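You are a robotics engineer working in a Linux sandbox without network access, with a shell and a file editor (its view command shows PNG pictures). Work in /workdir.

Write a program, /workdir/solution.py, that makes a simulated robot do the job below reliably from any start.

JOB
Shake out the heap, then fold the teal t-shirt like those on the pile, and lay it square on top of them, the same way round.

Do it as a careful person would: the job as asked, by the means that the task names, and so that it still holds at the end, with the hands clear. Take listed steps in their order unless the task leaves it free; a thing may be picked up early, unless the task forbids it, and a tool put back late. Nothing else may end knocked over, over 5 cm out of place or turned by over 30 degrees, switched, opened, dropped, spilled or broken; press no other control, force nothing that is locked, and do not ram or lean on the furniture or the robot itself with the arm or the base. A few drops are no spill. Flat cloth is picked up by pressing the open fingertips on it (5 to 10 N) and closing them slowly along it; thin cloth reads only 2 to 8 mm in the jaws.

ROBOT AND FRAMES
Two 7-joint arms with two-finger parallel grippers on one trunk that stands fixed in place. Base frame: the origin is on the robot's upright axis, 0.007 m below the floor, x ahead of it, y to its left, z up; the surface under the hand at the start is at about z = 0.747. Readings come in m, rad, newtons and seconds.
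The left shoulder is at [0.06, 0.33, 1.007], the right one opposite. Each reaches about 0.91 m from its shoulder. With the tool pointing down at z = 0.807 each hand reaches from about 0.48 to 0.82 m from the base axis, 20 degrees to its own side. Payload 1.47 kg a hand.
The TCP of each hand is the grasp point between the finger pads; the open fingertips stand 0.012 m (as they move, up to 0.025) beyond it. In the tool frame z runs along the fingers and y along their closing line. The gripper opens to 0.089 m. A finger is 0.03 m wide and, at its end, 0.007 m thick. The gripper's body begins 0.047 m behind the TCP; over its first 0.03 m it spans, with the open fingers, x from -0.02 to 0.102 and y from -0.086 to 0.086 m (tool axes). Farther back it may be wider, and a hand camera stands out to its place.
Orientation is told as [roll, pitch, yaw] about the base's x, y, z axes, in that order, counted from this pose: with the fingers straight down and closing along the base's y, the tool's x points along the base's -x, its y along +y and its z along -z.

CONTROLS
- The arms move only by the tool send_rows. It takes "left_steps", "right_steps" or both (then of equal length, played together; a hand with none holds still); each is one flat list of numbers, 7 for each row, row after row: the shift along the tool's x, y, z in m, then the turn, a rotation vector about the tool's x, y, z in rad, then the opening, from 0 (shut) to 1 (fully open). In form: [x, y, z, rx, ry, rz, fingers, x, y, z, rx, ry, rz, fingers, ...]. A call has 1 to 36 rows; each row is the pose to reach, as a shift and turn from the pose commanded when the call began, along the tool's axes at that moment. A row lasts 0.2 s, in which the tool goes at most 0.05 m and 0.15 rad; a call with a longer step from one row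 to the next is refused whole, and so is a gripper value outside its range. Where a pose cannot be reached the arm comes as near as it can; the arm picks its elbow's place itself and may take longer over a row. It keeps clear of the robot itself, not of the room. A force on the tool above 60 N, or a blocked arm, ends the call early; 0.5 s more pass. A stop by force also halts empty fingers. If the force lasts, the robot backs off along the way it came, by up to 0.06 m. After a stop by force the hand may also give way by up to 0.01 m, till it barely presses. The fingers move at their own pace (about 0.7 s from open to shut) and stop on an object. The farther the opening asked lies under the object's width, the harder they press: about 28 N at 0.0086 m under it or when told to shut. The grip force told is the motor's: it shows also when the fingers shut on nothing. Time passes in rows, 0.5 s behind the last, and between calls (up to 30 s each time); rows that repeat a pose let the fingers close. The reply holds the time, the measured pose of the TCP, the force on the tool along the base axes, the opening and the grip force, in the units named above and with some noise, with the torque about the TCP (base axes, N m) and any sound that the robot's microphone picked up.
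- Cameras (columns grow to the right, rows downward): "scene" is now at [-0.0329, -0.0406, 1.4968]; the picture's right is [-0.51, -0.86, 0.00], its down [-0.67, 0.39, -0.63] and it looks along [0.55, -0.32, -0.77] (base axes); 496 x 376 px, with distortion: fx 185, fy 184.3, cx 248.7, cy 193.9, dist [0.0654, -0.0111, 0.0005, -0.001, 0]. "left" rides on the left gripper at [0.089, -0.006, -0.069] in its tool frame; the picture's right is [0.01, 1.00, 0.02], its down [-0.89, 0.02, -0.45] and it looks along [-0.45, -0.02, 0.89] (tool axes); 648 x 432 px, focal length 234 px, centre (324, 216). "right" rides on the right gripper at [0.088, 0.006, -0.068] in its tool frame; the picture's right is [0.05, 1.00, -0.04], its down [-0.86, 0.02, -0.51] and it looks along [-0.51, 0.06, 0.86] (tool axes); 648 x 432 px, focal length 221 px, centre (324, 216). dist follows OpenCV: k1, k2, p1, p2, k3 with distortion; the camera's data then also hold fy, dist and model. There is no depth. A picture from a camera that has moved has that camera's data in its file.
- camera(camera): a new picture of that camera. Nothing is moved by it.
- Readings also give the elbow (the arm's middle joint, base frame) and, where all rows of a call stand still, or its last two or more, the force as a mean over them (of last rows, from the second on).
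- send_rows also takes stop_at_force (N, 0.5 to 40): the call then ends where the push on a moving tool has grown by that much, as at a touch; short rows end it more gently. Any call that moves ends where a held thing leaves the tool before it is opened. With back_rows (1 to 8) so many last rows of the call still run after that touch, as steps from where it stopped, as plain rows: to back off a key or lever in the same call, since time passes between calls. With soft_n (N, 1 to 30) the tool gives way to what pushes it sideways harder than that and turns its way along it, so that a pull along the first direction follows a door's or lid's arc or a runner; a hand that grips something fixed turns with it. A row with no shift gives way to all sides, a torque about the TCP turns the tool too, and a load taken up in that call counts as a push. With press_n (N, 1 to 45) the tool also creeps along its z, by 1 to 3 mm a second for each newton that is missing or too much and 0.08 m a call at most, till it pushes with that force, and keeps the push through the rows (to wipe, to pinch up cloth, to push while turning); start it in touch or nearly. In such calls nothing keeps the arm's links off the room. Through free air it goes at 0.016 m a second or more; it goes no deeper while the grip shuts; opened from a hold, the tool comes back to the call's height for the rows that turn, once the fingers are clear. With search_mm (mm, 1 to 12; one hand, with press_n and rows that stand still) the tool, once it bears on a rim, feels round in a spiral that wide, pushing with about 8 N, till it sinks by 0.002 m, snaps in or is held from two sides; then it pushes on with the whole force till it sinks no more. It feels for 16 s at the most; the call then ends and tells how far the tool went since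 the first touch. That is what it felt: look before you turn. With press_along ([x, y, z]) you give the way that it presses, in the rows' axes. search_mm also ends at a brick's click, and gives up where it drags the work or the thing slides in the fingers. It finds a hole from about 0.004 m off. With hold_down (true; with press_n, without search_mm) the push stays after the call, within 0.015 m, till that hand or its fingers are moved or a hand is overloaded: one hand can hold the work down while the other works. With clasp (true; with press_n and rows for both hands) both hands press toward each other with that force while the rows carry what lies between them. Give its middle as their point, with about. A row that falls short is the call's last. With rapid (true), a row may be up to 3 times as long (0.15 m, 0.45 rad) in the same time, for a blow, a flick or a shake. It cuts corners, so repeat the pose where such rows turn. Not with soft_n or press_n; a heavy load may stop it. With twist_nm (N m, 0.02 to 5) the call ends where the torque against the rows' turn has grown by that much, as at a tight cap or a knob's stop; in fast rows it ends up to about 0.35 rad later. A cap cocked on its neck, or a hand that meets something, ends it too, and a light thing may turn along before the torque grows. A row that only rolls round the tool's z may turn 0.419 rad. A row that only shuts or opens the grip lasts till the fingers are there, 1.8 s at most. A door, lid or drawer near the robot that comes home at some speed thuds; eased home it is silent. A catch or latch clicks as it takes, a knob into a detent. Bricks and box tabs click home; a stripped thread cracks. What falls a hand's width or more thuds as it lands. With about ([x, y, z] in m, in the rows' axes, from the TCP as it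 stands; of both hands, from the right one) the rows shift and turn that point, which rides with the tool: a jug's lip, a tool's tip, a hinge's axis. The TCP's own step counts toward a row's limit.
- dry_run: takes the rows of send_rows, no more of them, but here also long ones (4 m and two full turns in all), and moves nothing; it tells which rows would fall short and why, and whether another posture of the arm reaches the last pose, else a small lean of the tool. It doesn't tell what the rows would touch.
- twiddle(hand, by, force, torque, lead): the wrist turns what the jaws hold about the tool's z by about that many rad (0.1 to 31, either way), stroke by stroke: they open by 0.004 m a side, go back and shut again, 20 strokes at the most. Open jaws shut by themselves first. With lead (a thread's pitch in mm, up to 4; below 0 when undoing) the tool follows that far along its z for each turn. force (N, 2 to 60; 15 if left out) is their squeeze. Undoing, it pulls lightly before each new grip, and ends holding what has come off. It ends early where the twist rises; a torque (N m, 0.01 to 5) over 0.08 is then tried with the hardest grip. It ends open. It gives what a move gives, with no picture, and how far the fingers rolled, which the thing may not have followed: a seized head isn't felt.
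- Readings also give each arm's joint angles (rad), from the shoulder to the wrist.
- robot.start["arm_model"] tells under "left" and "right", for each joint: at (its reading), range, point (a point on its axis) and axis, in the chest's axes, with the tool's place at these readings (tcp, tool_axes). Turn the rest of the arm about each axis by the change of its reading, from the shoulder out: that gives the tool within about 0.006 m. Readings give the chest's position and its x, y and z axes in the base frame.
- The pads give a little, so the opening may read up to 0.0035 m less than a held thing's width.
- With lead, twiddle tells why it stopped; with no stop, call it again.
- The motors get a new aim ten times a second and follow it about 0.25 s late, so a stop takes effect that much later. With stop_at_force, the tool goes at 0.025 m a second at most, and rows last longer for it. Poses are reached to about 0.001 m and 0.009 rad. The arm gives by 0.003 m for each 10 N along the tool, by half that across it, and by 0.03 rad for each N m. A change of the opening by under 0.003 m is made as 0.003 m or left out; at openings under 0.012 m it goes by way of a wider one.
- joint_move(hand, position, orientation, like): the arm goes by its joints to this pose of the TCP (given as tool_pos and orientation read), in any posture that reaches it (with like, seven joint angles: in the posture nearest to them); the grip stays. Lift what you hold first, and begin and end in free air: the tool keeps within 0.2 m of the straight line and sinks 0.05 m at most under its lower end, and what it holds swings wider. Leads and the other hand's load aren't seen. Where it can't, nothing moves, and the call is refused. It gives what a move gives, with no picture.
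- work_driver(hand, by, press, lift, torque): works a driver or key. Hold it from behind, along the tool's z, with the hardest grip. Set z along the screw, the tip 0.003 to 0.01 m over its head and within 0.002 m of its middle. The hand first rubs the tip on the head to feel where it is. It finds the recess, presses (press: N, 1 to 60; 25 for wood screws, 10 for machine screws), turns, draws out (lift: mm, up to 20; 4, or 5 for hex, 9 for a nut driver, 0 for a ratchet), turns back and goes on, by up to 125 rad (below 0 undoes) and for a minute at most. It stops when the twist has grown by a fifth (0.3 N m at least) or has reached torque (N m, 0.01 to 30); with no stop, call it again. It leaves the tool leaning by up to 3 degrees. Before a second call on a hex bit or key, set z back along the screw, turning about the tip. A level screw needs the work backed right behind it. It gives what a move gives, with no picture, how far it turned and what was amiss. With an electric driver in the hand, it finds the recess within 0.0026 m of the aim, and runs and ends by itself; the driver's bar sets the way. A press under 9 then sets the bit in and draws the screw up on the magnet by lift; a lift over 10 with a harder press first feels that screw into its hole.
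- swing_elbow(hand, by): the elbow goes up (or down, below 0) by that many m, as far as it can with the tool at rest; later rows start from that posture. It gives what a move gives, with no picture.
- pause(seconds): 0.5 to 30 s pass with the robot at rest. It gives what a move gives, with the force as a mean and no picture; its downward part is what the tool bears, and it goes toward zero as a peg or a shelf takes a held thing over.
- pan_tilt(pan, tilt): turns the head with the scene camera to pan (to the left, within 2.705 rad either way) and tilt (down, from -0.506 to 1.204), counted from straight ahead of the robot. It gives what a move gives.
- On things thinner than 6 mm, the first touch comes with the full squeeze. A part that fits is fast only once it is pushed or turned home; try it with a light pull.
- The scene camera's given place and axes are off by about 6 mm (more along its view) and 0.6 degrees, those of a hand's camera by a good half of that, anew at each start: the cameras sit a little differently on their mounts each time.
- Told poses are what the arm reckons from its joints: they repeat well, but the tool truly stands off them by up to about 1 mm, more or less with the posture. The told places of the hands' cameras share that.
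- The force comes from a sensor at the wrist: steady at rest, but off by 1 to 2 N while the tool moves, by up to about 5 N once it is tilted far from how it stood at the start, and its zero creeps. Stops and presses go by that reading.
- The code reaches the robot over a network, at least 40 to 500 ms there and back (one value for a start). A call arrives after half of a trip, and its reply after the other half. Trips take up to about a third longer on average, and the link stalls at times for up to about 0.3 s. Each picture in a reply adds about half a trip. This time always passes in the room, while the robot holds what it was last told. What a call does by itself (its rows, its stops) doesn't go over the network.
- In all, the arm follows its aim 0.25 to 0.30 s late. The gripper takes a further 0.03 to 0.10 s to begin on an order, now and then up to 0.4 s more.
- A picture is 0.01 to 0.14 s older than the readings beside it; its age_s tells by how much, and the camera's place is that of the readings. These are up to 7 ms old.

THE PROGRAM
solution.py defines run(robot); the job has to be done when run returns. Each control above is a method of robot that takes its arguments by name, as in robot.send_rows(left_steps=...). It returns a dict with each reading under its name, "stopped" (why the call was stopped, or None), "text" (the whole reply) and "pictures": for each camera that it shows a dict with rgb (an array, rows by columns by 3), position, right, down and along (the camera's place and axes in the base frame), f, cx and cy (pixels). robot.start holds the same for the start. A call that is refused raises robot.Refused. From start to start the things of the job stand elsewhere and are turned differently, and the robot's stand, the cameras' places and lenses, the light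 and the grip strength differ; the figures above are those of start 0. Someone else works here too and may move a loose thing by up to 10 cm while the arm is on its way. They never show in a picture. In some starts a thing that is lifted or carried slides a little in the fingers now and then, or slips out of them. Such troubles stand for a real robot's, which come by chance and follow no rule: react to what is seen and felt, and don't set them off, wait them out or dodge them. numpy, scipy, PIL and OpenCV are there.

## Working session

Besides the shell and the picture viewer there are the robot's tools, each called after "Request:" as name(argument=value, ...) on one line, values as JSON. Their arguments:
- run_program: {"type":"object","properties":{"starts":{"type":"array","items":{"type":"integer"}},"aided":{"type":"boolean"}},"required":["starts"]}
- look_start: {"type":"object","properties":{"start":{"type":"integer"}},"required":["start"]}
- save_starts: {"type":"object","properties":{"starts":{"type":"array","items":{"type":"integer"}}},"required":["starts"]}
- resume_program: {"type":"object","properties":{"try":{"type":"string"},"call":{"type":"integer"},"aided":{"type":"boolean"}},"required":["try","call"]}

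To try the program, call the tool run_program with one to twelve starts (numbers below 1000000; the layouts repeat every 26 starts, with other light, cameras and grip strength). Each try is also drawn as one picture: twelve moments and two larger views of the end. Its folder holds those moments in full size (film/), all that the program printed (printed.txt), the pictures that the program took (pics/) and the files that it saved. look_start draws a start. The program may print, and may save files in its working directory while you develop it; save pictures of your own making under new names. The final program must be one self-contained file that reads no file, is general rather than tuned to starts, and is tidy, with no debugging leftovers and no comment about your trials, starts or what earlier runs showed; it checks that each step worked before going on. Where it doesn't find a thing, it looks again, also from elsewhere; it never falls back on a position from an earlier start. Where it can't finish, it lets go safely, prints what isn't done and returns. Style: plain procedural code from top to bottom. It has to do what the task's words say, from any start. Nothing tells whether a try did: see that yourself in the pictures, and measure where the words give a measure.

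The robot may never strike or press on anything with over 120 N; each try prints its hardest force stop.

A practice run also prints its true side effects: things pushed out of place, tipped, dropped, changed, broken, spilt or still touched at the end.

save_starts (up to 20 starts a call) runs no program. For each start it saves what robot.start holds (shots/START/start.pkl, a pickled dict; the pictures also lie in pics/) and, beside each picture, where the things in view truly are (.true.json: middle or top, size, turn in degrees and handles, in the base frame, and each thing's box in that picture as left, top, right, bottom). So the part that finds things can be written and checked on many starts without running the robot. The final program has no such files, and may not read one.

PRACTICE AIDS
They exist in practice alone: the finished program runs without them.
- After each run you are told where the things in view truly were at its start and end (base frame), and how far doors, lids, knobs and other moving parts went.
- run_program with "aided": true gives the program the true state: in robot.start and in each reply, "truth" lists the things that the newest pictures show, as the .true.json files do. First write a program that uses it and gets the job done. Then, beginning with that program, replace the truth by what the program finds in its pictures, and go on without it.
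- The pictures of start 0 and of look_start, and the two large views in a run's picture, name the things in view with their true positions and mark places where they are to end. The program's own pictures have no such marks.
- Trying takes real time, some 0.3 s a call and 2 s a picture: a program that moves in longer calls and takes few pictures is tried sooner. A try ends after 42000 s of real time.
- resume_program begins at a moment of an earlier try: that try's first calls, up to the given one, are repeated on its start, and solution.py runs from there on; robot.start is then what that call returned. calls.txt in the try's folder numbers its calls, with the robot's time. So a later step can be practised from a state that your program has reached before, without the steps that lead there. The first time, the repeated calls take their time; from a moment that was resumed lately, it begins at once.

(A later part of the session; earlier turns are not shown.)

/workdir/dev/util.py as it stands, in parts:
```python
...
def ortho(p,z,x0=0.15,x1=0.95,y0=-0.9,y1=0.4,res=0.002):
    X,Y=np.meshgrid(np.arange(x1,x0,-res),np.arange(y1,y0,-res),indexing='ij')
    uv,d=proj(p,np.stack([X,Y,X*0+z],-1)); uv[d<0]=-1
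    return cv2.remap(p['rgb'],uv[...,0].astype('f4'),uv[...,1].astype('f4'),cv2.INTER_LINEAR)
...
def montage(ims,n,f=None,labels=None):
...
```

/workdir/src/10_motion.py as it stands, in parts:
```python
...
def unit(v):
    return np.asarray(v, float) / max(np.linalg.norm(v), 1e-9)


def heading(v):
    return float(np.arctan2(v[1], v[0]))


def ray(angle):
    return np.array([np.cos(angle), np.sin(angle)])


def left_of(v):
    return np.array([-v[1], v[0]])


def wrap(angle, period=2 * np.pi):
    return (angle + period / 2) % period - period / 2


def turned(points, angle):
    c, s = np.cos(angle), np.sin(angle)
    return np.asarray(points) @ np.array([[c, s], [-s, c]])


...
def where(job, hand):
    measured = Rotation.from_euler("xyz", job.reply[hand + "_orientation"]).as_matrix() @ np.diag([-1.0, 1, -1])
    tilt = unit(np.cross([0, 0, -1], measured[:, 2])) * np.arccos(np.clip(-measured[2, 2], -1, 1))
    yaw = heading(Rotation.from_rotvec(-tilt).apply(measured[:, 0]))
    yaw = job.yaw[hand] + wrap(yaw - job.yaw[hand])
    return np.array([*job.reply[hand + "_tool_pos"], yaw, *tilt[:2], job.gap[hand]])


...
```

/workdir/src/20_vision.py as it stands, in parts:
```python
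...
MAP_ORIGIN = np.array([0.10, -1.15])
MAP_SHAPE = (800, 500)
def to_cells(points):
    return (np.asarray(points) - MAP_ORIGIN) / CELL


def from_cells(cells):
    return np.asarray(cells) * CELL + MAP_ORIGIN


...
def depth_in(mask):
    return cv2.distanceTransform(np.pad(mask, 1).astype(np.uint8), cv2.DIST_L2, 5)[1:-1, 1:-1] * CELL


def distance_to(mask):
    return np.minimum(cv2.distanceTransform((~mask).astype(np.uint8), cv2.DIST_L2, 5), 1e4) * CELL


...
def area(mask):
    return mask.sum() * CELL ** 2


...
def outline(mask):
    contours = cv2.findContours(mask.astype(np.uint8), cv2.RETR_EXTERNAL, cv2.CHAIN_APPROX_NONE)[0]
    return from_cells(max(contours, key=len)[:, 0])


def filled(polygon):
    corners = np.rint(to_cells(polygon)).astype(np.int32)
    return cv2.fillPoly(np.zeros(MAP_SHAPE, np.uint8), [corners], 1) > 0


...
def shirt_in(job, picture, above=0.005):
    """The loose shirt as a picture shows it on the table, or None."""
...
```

```bash
cd /workdir; cat > dev/show.py <<'E'
import sys,re
from util import *
# show.py runprefix pattern [scale] [ncol] [which]
run,pat=sys.argv[1:3]; sc=float(sys.argv[3]) if len(sys.argv)>3 else 1; n=int(sys.argv[4]) if len(sys.argv)>4 else 4
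which=eval('np.s_[%s]'%sys.argv[5]) if len(sys.argv)>5 else slice(None)
half=int(sys.argv[6]) if len(sys.argv)>6 else 160
ims=[];L=[]
for d in sorted(sum([glob.glob(f'runs/{r}' if 'start' in r else f'runs/{r}_*') for r in run.split(',')],[]),key=lambda d:int(re.search(r'start(\d+)',d)[1])):
    for f in [f for f in sorted(glob.glob(d+'/m*.jpg'),key=lambda f:int(f.split('/')[-1].split('_')[1])) if re.search(pat,f.split('/')[-1])][which]:
        im=cv2.imread(f)[...,::-1]
        y=np.argwhere((im[...,0]>170)&(im[...,1]>190)&(im[...,1].astype(int)-im[...,2]>50)&(im[...,0].astype(int)-im[...,1]<25))
        c=((np.percentile(y,3,axis=0)+np.percentile(y,97,axis=0))/2).astype(int) if len(y) else (300,420)
        if 'hang' in f: im=np.rot90(im,-1)[200:520,80:420]
        else:
            im=np.pad(im,((half,half),(half,half),(0,0)))[c[0]:c[0]+2*half,c[1]:c[1]+2*half]
        ims.append(cv2.resize(np.ascontiguousarray(im),None,fx=sc,fy=sc,interpolation=cv2.INTER_AREA if sc<1 else cv2.INTER_CUBIC));L.append(d.split('start')[1]+' '+f.split('/')[-1][1:-4])
montage(ims,n,'view/a.png',L)
E
python3 dev/show.py 006 'hang|laid' 0.85 6 -3:; grep -h -e '!!' runs/006*/log.txt | sed 's/.*!!/!!/' | cut -c1-200 | sort | uniq -c; grep -e 'rope len' -e span -e '] table' runs/006*/log.txt | cut -c10-110
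```

```text
      1 !! None ['left hand out of reach, approached as far as the arm can: row 1 (row 1: the arm is stretched; short by 0.0 m and 0.0 rad)']
      1 !! None ['left hand out of reach, approached as far as the arm can: row 14 (row 14: the arm is stretched; short by 0.016 m and 0.035 rad)']
      1 !! None ['left hand out of reach, approached as far as the arm can: row 21 (row 21: the arm would meet the other arm; short by 0.009 m and 0.0 rad)']
      1 !! stopped in row 2 (right hand): the force on the tool changed by as much as was asked; the commanded pose now lies on the row's line, as far along as the tool got ["stopped in row 2 (right hand): th
      1 !! stopped in row 3 (left hand): the force on the tool changed by as much as was asked; the commanded pose now lies on the row's line, as far along as the tool got ["stopped in row 3 (left hand): the 
     13 !! stopped in row 3 (right hand): the force on the tool changed by as much as was asked; the commanded pose now lies on the row's line, as far along as the tool got ["stopped in row 3 (right hand): th
      1 !! stopped in row 4 (left hand): the force on the tool changed by as much as was asked; the commanded pose now lies on the row's line, as far along as the tool got ["stopped in row 4 (left hand): the 
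      5 !! stopped in row 4 (right hand): the force on the tool changed by as much as was asked; the commanded pose now lies on the row's line, as far along as the tool got ["stopped in row 4 (right hand): th
      1 !! stopped in row 5 (right hand): the force on the tool changed by as much as was asked; the commanded pose now lies on the row's line, as far along as the tool got ["stopped in row 5 (right hand): th
start0/log.txt:[12 28/22] table 0.7467841704980782 pile [0.411 0.054] -0.13973240104081341 0.20926270
start0/log.txt:[19 55/433] rope length 0.47599999999999987 [ 0.484 -0.174] -1.5707963267948966
start0/log.txt:[28 89/1026] rope length 0.5339999999999999 [ 0.484 -0.174] -1.5707963267948966
start0/log.txt:[36 114/1462] span 0.487703865065677
start1/log.txt:[14 29/23] table 0.7477272727272728 pile [0.511 0.083] 0.9717983586730927 0.2142581963
start1/log.txt:[21 50/356] rope length 0.44599999999999995 [ 0.452 -0.19 ] -1.7707963267948965
start1/log.txt:[30 83/882] rope length 0.56 [ 0.452 -0.19 ] -1.7707963267948965
start1/log.txt:[38 112/1491] span 0.4944040554040794
start10/log.txt:[14 31/24] table 0.7445934327491194 pile [0.425 0.026] 0.4435515901567797 0.212362224
start10/log.txt:[21 51/285] rope length 0.43999999999999995 [ 0.5   -0.158] -1.5707963267948966
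start10/log.txt:[30 85/747] rope length 0.56 [ 0.5   -0.158] -1.5707963267948966
start10/log.txt:[38 112/1295] span 0.5427010042371397
start12/log.txt:[12 30/23] table 0.7331272727272727 pile [0.474 0.156] 1.7814696301172708 0.212088952
start12/log.txt:[19 59/403] rope length 0.44199999999999995 [ 0.596 -0.046] -1.5707963267948966
start12/log.txt:[28 97/1076] rope length 0.4059999999999999 [ 0.596 -0.046] -1.5707963267948966
start12/log.txt:[37 130/1520] rope length 0.43799999999999994 [ 0.596 -0.046] -1.5707963267948966
start12/log.txt:[45 154/1920] span 0.45610870414847376
start2/log.txt:[14 31/24] table 0.7345033232887109 pile [0.492 0.069] -0.06931707325600911 0.21340120
start2/log.txt:[21 48/346] rope length 0.33199999999999985 [ 0.516 -0.142] -1.5707963267948966
start2/log.txt:[30 83/945] rope length 0.5259999999999999 [ 0.516 -0.142] -1.5707963267948966
start2/log.txt:[38 112/1537] span 0.4560174777352289
start3/log.txt:[12 26/21] table 0.7330033232887109 pile [ 0.563 -0.045] 0.48500251914660986 0.2148985
start3/log.txt:[19 43/259] rope length 0.5159999999999999 [ 0.596 -0.238] -1.5707963267948966
start3/log.txt:[27 68/734] span 0.4838087845419924
start4/log.txt:[12 31/24] table 0.7324033232887109 pile [ 0.503 -0.098] -0.8669662054792298 0.2062511
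start4/log.txt:[19 55/373] rope length 0.4159999999999999 [ 0.628 -0.254] -1.6707963267948966
start4/log.txt:[28 89/1008] rope length 0.42399999999999993 [ 0.628 -0.254] -1.6707963267948966
start4/log.txt:[37 127/1551] rope length 0.45599999999999985 [ 0.628 -0.254] -1.6707963267948966
start4/log.txt:[45 156/1943] span 0.5588014047942256
start5/log.txt:[12 28/22] table 0.7450738600299011 pile [0.425 0.015] 0.2032431709444955 0.2120280488
start5/log.txt:[19 54/356] rope length 0.5159999999999999 [ 0.484 -0.174] -1.3707963267948964
start5/log.txt:[27 80/935] span 0.5004027178183588
start6/log.txt:[12 27/21] table 0.7470272727272728 pile [ 0.497 -0.003] 0.15180014627732863 0.2122925
start6/log.txt:[19 45/336] rope length 0.25 [ 0.436 -0.206] -1.5707963267948966
start6/log.txt:[28 79/912] rope length 0.5079999999999999 [ 0.436 -0.206] -1.5707963267948966
start7/log.txt:[12 30/23] table 0.7480272727272728 pile [ 0.434 -0.03 ] -0.5549129906622063 0.2144412
start7/log.txt:[19 51/404] rope length 0.34199999999999986 [ 0.388 -0.238] -1.3707963267948964
start7/log.txt:[28 88/1053] rope length 0.4899999999999999 [ 0.388 -0.238] -1.3707963267948964
start7/log.txt:[36 120/1704] span 0.4032021453315942
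start8/log.txt:[12 29/22] table 0.7313272727272728 pile [ 0.446 -0.049] 0.092640084106824 0.208379676
start8/log.txt:[19 55/410] rope length 0.44999999999999984 [ 0.404 -0.238] -1.2707963267948965
start8/log.txt:[28 94/1044] rope length 0.56 [ 0.404 -0.238] -1.2707963267948965
start8/log.txt:[36 131/1772] span 0.4842030255997994
start9/log.txt:[16 34/26] table 0.7368272727272728 pile [ 0.42  -0.052] 0.7364007894506539 0.21128592
start9/log.txt:[23 57/346] rope length 0.56 [ 0.324 -0.27 ] -1.4707963267948965
start9/log.txt:[31 84/861] span 0.4991012221984635
```

View /workdir/view/a.png

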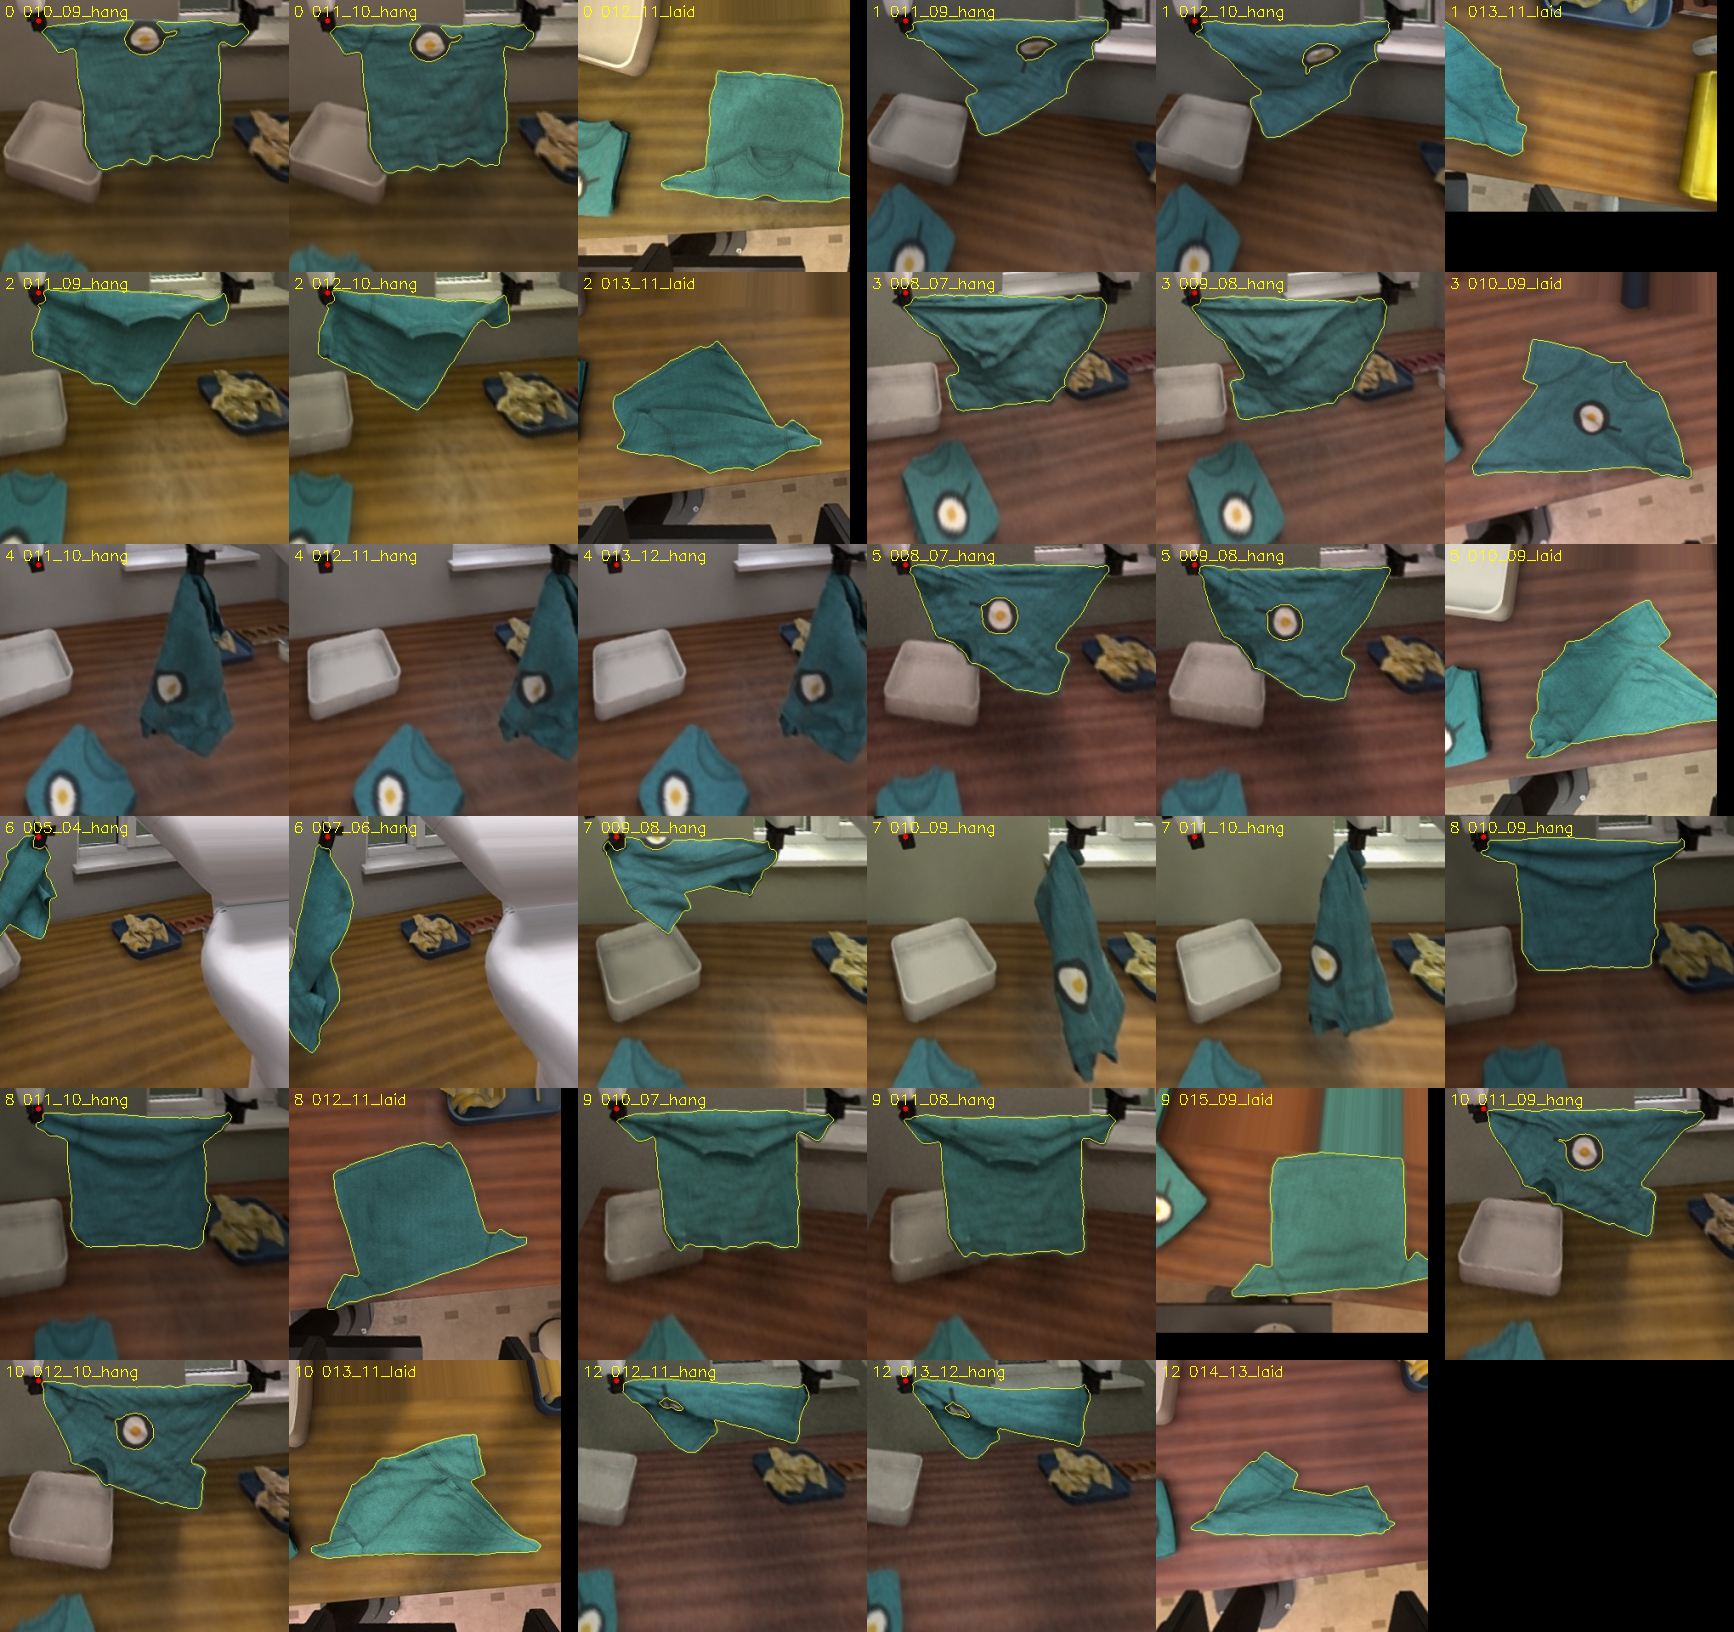

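```bash
cd /workdir; cat >> dev/util.py <<'E'
import gzip,re,os,sys,time
from types import SimpleNamespace
def src():
    return ''.join(l for f in sorted(glob.glob('/workdir/src/*.py')) for l in open(f) if not l.rstrip().endswith('#D'))
def ph(d,k=-1):
    f=sorted(glob.glob(f'/workdir/runs/{d}/ph*.pkl'))[k] if k<0 else f'/workdir/runs/{d}/ph{k:03d}.pkl'
    P=pickle.load(gzip.open(f)); job=SimpleNamespace(**P['job']); job.reply=P['reply']
    if hasattr(job,'pile'):
        free=job.free&~job.pile.mask
        job.room=(cv2.distanceTransform(free.astype('u1'),2,5)-cv2.distanceTransform((~free).astype('u1'),2,5))*.002
    T=[t for t in P['truth'] if t['name']=='teal t-shirt']
    return job,P['picture'],(T[0] if T else None)
np.set_printoptions(precision=3,suppress=True,linewidth=200)
E
cat > dev/a.py <<'E'
from util import *
ims=[]
for s in (3,5,10,0,2,1):
    job,p,T=ph(f'006_start{s}')
    c=T['centre'];c[0]+=.03;res=.0009
    im=ortho(p,job.table+.005,c[0]-.2,c[0]+.2,c[1]-.29,c[1]+.29,res)
    for q in T['own_corners']+[T['neck']]:
        cv2.circle(im,(int((c[1]+.29-q[1])/res),int((c[0]+.2-q[0])/res)),3,(255,0,0),-1)
    ims.append(im)
montage(ims,3,'view/a.png')
E
python3 dev/a.py; cut -c1-170 runs/006_start3/log.txt | tail -n +14 | grep -v photo;  grep mv runs/006_start4/log.txt | tail -6 | cut -c1-200;  grep mv runs/006_start7/log.txt | tail -5 | cut -c1-200; grep -v photo runs/006_start6/log.txt | grep '^\[' | tail -3 | cut -c1-250
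```

```text
[15 31/31]  mv r [ 0.657 -0.2    0.769  0.447 -0.001  0.003] F[-0.2, 0.0, 0.5] g44.9  
[16 35/99]  mv r [ 0.658 -0.199  0.761  0.451  0.     0.   ] F[-1.2, 1.1, 6.7] g3.6 {'press_n': 7} 
[17 40/207]  mv r [ 0.597 -0.238  1.357 -1.573  0.094 -0.553] F[-0.7, -0.3, -0.7] g3.6  
[18 43/257]  mv r [ 0.596 -0.238  1.358 -1.573  0.095 -0.554] F[-0.1, -0.1, -0.5] g3.6 {'rapid': True} 
[19 43/259] rope length 0.5159999999999999 [ 0.596 -0.238] -1.5707963267948966
[20 48/349]  mv r [ 0.597 -0.755  0.834 -1.573 -0.003 -0.005] F[-0.6, 0.3, 0.7] g3.6  
[21 52/393]  mv l [ 0.597 -0.178  0.933 -1.571 -0.352  0.002] F[0.4, 0.1, 1.0] g88.8  
[23 55/435]  mv l [ 0.522 -0.344  0.773 -1.088 -0.564 -0.296] F[-0.3, -0.1, 0.4] g44.9  
[24 60/543]  mv l [ 0.529 -0.356  0.764 -1.085 -0.563 -0.309] F[-0.7, 1.5, 7.8] g4.0 {'press_n': 7} 
[25 64/660]  mv l [ 0.526  0.009  1.276 -1.572 -0.204 -0.294] F[0.3, -0.6, -0.7] g3.6 r [ 0.521 -0.37   1.283 -1.569 -0.011 -0.091] F[-0.9, -0.1, 0.2] g3.6  
[27 68/734]  mv l [ 0.522  0.061  1.28  -1.583 -0.149 -0.239] F[0.2, -3.0, -0.4] g3.6 r [ 0.52  -0.422  1.283 -1.567 -0.026 -0.138] F[-0.5, 2.9, 0.0] g3.6 {'stop_at_force
[27 68/734] span 0.4838087845419924
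[29 69/764]  mv l [ 0.521  0.052  1.282 -1.559 -0.148 -0.253] F[0.2, -1.4, -0.6] g3.6 r [ 0.52  -0.411  1.284 -1.578 -0.027 -0.138] F[-0.5, 1.4, 0.1] g3.6  
[30 72/817]  mv l [ 0.521  0.053  1.283 -1.559 -0.148 -0.253] F[0.3, -0.9, -0.3] g3.6 r [ 0.52  -0.412  1.283 -1.578 -0.027 -0.138] F[-0.6, 1.4, -0.1] g3.6 {'rapid': True
[32 77/929]  mv l [ 0.474 -0.206  0.772 -1.575  0.002  0.002] F[0.5, -1.4, 0.3] g3.6 r [ 0.476 -0.673  0.773 -1.566 -0.002  0.003] F[-0.4, 1.2, 0.4] g3.6  
[33 80/965]  mv l [ 0.474 -0.206  0.862 -1.575  0.002  0.002] F[-0.1, 0.0, 0.6] g34.3 r [ 0.475 -0.673  0.864 -1.568 -0.002  0.002] F[-0.1, 0.0, 0.5] g34.3  
[34 83/974]  mv l [ 0.399  0.25   1.12  -0.232 -0.003 -0.002] F[0.2, 0.0, 0.2] g88.8  
[35 87/978]  mv r [ 0.481 -0.44   1.138 -0.006  0.002 -0.353] F[-0.6, 0.0, 0.2] g88.8  
[41 143/1806]  mv l [ 0.593 -0.297  0.767 -1.744 -1.053  0.181] F[0.4, -0.2, 0.8] g45.3  
[42 144/1828]  mv l [ 0.592 -0.299  0.766 -1.742 -1.053  0.178] F[0.3, -0.2, 0.9] g45.3 {'press_n': 7} !! None ['left hand out of reach, approached as far as the arm can: row 1 (row 1: the arm is stre
[43 150/1886]  mv l [ 0.521  0.008  1.282 -1.572 -0.21  -0.297] F[-0.1, -0.5, -0.2] g0.0 r [ 0.521 -0.37   1.282 -1.57  -0.005 -0.1  ] F[-0.4, -0.7, -0.4] g3.9  
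[45 156/1943]  mv l [ 0.52   0.099  1.282 -1.572 -0.104 -0.21 ] F[-0.4, -0.4, 0.4] g0.0 r [ 0.519 -0.46   1.284 -1.574 -0.047 -0.157] F[-0.6, -0.2, -0.5] g3.9 {'stop_at_force': 3} 
[47 158/1963]  mv l [ 0.52   0.09   1.283 -1.57  -0.12  -0.235] F[-0.7, -0.3, 0.1] g0.0 r [ 0.519 -0.449  1.283 -1.566 -0.037 -0.132] F[-0.4, -0.3, -0.4] g3.9  
[48 162/1987]  mv l [ 0.52   0.09   1.283 -1.57  -0.121 -0.235] F[-0.4, -0.4, 0.2] g0.0 r [ 0.52  -0.45   1.283 -1.568 -0.037 -0.134] F[-0.4, -0.3, -0.7] g3.9 {'rapid': True} 
[33 112/1541]  mv l [ 0.461 -0.371  0.781 -1.407 -0.506 -0.082] F[-1.2, 1.5, 7.3] g8.4 {'press_n': 7} 
[34 117/1651]  mv l [ 0.521  0.006  1.294 -1.574 -0.22  -0.322] F[-0.2, -0.7, -0.6] g7.7 r [ 0.521 -0.368  1.297  1.57  -0.017 -0.162] F[-0.2, 0.9, -0.2] g4.0  
[36 120/1704]  mv l [ 0.52   0.021  1.296 -1.573 -0.204 -0.318] F[0.1, 0.4, 0.3] g0.0 r [ 0.521 -0.383  1.297  1.571 -0.023 -0.169] F[-0.2, -0.2, -0.6] g4.0 {'stop_at_force': 3} !! stopped in row 2 (r
[38 122/1742]  mv l [ 0.52   0.011  1.298 -1.572 -0.227 -0.329] F[0.1, 0.1, 0.4] g0.0 r [ 0.52  -0.372  1.298  1.57  -0.011 -0.164] F[0.0, 0.0, -0.7] g4.0  
[39 125/1779]  mv l [ 0.521  0.011  1.298 -1.572 -0.232 -0.331] F[0.1, 0.4, -0.2] g0.0 r [ 0.52  -0.372  1.298  1.57  -0.014 -0.166] F[0.1, -0.1, -0.7] g4.0 {'rapid': True} 
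[28 79/912] rope length 0.5079999999999999 [ 0.436 -0.206] -1.5707963267948966
[29 85/1018]  mv r [ 0.434 -0.714  0.846  1.569  0.003  0.004] F[-0.4, 0.4, -0.3] g4.1  
[30 88/1105]  mv l [ 0.436 -0.147  0.948 -1.571 -0.349 -0.   ] F[-0.6, 0.3, -0.2] g88.7  
```

View /workdir/view/a.png

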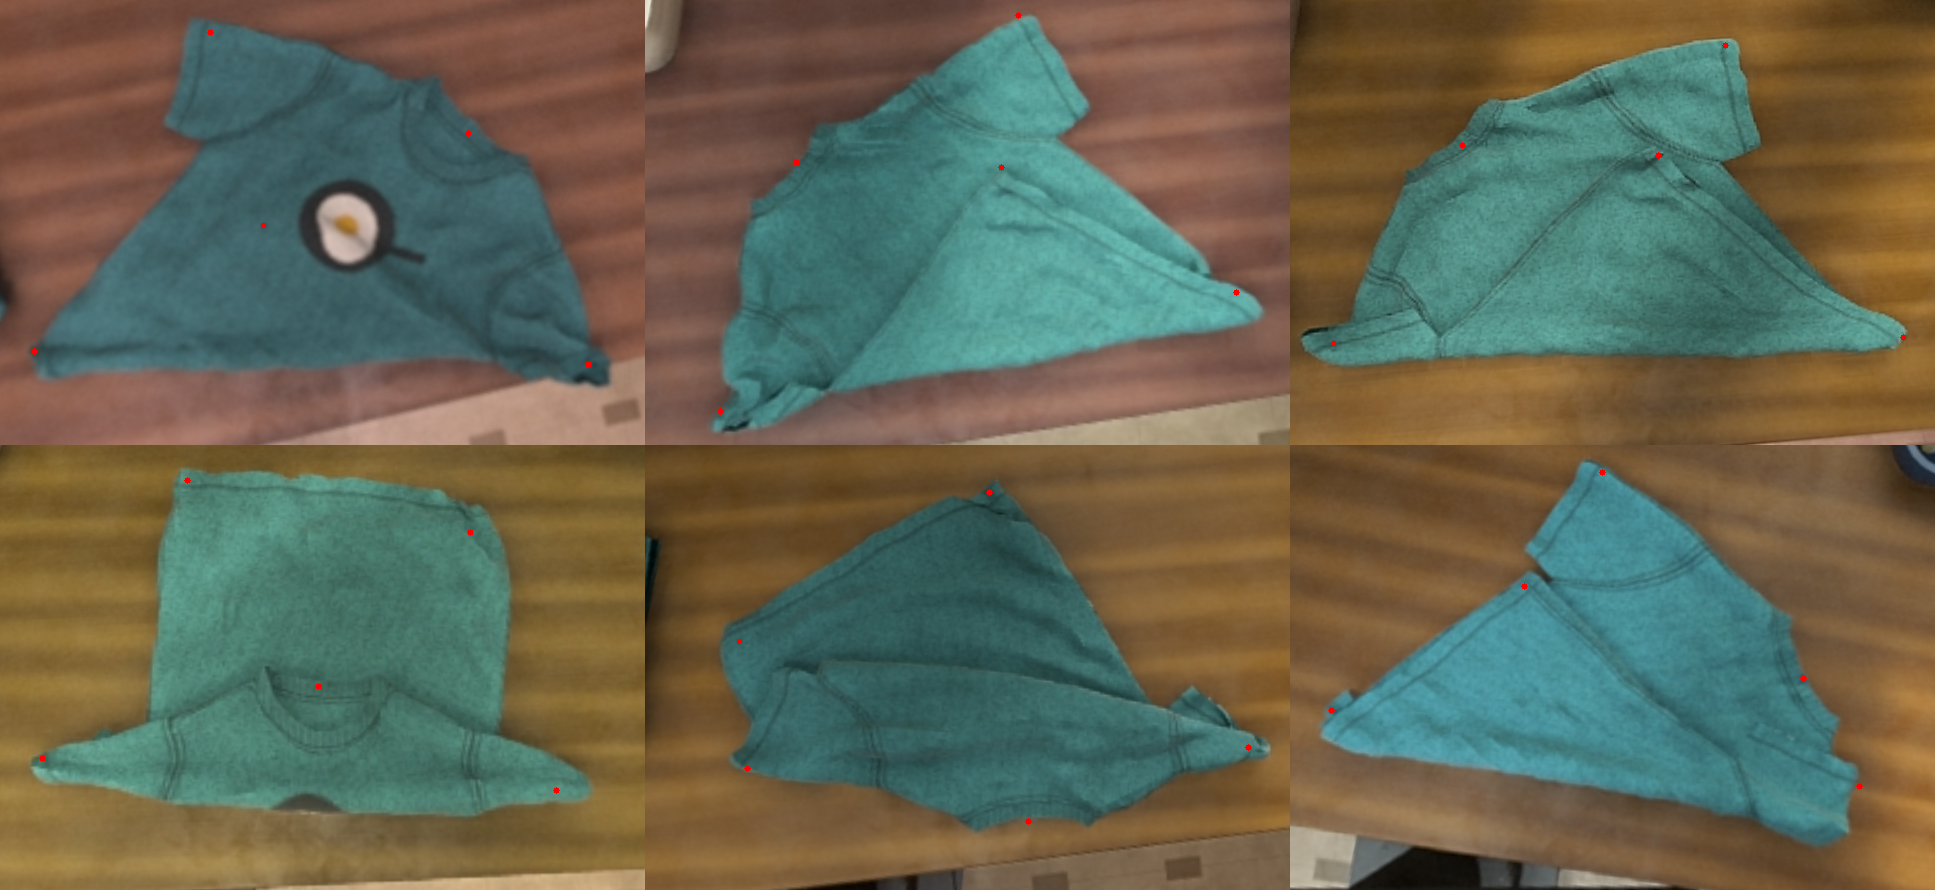

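```bash
cd /workdir; cat > src/25_fit.py <<'E'

# ---------------------------------------------------------------- the cut of a t-shirt
# In the shirt's own frame x runs from the hem to the collar and y across; the origin is the body's middle.

HALF_CUT = np.array([(0.202, 0), (0.215, 0.052), (0.200, 0.066), (0.172, 0.140),
                     (0.115, 0.250), (0.030, 0.207), (0.043, 0.160), (-0.215, 0.157)])
CUT = np.vstack([HALF_CUT, HALF_CUT[:0:-1] * (1, -1)])
CORNERS = {(name, side): HALF_CUT[index] * (1, side) for name, index in (("sleeve", 4), ("hem", 7)) for side in (1, -1)}
CUT_AT = from_cells(MAP_SHAPE[::-1]) / 2 + MAP_ORIGIN / 2
CUT_MASK = filled(CUT + CUT_AT)
CUT_DISTANCE = distance_to(CUT_MASK) - depth_in(CUT_MASK)
CUT_EDGE = outline(CUT_MASK)[::10] - CUT_AT


def smooth_sample(field, points):
    return ndimage.map_coordinates(field, to_cells(points).T[::-1], order=1, mode="nearest")


def mirrored(points, crease):
    """How far points lie beyond a crease (normal's heading, offset), and their mirror images in it."""
    beyond = points @ ray(crease[0]) - crease[1]
    return beyond, points - 2 * beyond[..., None] * ray(crease[0])


def misfits(edge, outside, centre, angle, crease, read):
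    """Distances between a seen outline and the cut, laid at `centre` and `angle` and folded over at `crease`."""
    centre = np.asarray(centre)[..., None, :]
    beyond, image = mirrored(edge, crease)
    layers = [read(CUT_DISTANCE, turned(points - centre, -angle) + CUT_AT) for points in (edge, image)]
    model = turned(CUT_EDGE, angle) + centre
    over, image = mirrored(model, crease)
    sticking_out = read(outside, np.where(over[..., None] > 0, image, model))
    return np.concatenate([np.maximum(beyond, np.minimum(*layers)), sticking_out], -1)


def fit_cut(shirt, creased):
    """The best match of the cut to the shirt's outline, lying open or with one crease."""
    edge = outline(shirt.mask)
    creases = [(0.0, 9.0)]
    if creased:
        rim = cv2.approxPolyDP(cv2.convexHull(edge.astype(np.float32)), 0.015, True)[:, 0].astype(float)
        sides = sorted(zip(rim, np.roll(rim, 1, axis=0)), key=lambda ends: -np.linalg.norm(ends[0] - ends[1]))[:3]
        normals = [unit(left_of(b - a) * np.sign(left_of(b - a) @ (a - shirt.centre))) for a, b in sides]
        creases = [(heading(normal), np.percentile(edge @ normal, 92)) for normal in normals]
    edge, outside = edge[::max(len(edge) // 80, 1)], distance_to(shirt.mask)
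    shifts = np.arange(-0.14, 0.141, 0.02) if creased else np.arange(-0.04, 0.041, 0.02)
    centres = shirt.centre + np.dstack(np.meshgrid(shifts, shifts)).reshape(-1, 2)
    guesses = []
    for crease in creases:
        kept = centres[mirrored(centres, crease)[0] < 0.03]
        for angle in np.radians(np.arange(0, 360, 10)):
            cost = np.abs(misfits(edge, outside, kept, angle, crease, sample)).mean(1)
            guesses.append((cost.min(), *kept[np.argmin(cost)], angle, *(crease if creased else ())))
    fits = [optimize.least_squares(
        lambda p: misfits(edge, outside, p[:2], p[2], p[3:] if creased else creases[0], smooth_sample),
        guess[1:], loss="soft_l1", f_scale=0.005, diff_step=1e-3, max_nfev=25) for guess in sorted(guesses)[:8]]
    best = min(fits, key=lambda fit: fit.cost)
    return SimpleNamespace(centre=best.x[:2], angle=wrap(best.x[2]), crease=best.x[3:] if creased else creases[0],
                           error=np.abs(best.fun).mean())


def placed(fit, points):
    """Where points of the cut lie on the table."""
    points = turned(points, fit.angle) + fit.centre
    over, image = mirrored(points, fit.crease)
    return np.where(over[..., None] > 0, image, points)

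E
cat > dev/t_fit.py <<'E'
from util import *
exec(src())
def draw(shirt,lines=(),pts=(),half=160,sc=1):
    im=cv2.resize(shirt.colours.clip(0,255).astype('u1'),None,fx=sc,fy=sc,interpolation=cv2.INTER_CUBIC)
    for l,c in zip(lines,[(255,255,0),(255,0,255),(255,255,255)]): cv2.polylines(im,[np.rint((to_cells(l)+.5)*sc-.5).astype('i4')],True,c,1)
    for p in pts: cv2.circle(im,tuple(int(v) for v in (to_cells(p)+.5)*sc),3,(255,0,0),-1)
    c=(to_cells(shirt.centre)*sc).astype(int); h=int(half*sc)
    return np.ascontiguousarray(np.pad(im,((h,h),(h,h),(0,0)))[c[1]:c[1]+2*h,c[0]:c[0]+2*h].transpose(1,0,2)[::-1,::-1])
if __name__=='__main__':
    ims=[];L=[]
    for s in (0,1,2,3,5,8,9,10,12):
        job,p,T=ph(f'006_start{s}')
        sh=shirt_in(job,p); t=time.time()
        a=fit_cut(sh,True); b=fit_cut(sh,False)
        print(s,a.error,b.error,time.time()-t,area(sh.mask)/area(CUT_MASK),T['lies_open'],sh.whole)
        ims.append(draw(sh,[placed(a,CUT_EDGE)],[q[:2] for q in T['own_corners']]));L.append(s)
    job,p,T=ph('006_start6'); ims.append(cv2.resize(p['rgb'],(320,213)));L.append(6)
    job,p,T=ph('006_start9'); ims.append(cv2.resize(p['rgb'],(320,213)));L.append(9)
    montage(ims,4,'view/a.png',L)
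E
python3 dev/t_fit.py; tail -8 runs/006_start9/log.txt | cut -c1-120
```

```text
0 0.014482278943794355 0.03168339304649169 0.33379554748535156 0.6711304633585277 0.66 True
1 0.0036807449908945002 0.04286851231626122 0.3101155757904053 0.5817723737539708 0.56 True
2 0.006147421269402473 0.04092993177659238 0.31376028060913086 0.5936028042501916 0.58 True
3 0.0022466046388511037 0.03132934523398007 0.31911683082580566 0.7029795158286778 0.67 True
5 0.0027441129602692065 0.03490795355889633 0.33731698989868164 0.6622576404863622 0.64 True
8 0.0035212637792356887 0.026784990392262183 0.3317854404449463 0.7155219629751342 0.71 True
9 0.0025141296485794583 0.023858199513067283 0.3335888385772705 0.749342753861321 0.75 False
10 0.0026538171220209517 0.03912470479021644 0.3374638557434082 0.6194818709606748 0.6 True
12 0.016512690246957257 0.06351553820003412 0.3203425407409668 0.35858253916091576 0.36 True
[39 105/1127]  mv r [ 0.23  -0.476  1.143 -0.005  0.    -0.353] F[-0.5, -0.3, 0.2] g88.7  
[40 105/1128] photo 12 right {'own_corners': [[0.495, -0.345, 0.739], [0.521, -0.631, 0.739], [0.242, -0.719, 0.743], [0
[41 108/1130]  mv r [ 0.189 -0.476  1.222  0.002  0.004 -0.353] F[-0.5, 0.1, -0.1] g88.7  
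[42 108/1131] photo 13 right {'own_corners': [[0.495, -0.345, 0.739], [0.521, -0.631, 0.739], [0.242, -0.719, 0.743], [0
[43 110/1132]  mv r [ 0.189 -0.477  1.222  0.003 -0.002 -0.34 ] F[-0.1, -0.1, 0.2] g88.7  
[44 110/1133] photo 14 right {'own_corners': [[0.495, -0.345, 0.739], [0.521, -0.631, 0.739], [0.242, -0.719, 0.743], [0
[45 112/1134]  mv r [ 0.185 -0.475  1.222  0.002  0.003 -0.354] F[-0.6, -0.3, -0.1] g88.7  
[46 112/1135] photo 15 right {'own_corners': [[0.495, -0.345, 0.739], [0.521, -0.631, 0.739], [0.242, -0.719, 0.743], [0
```

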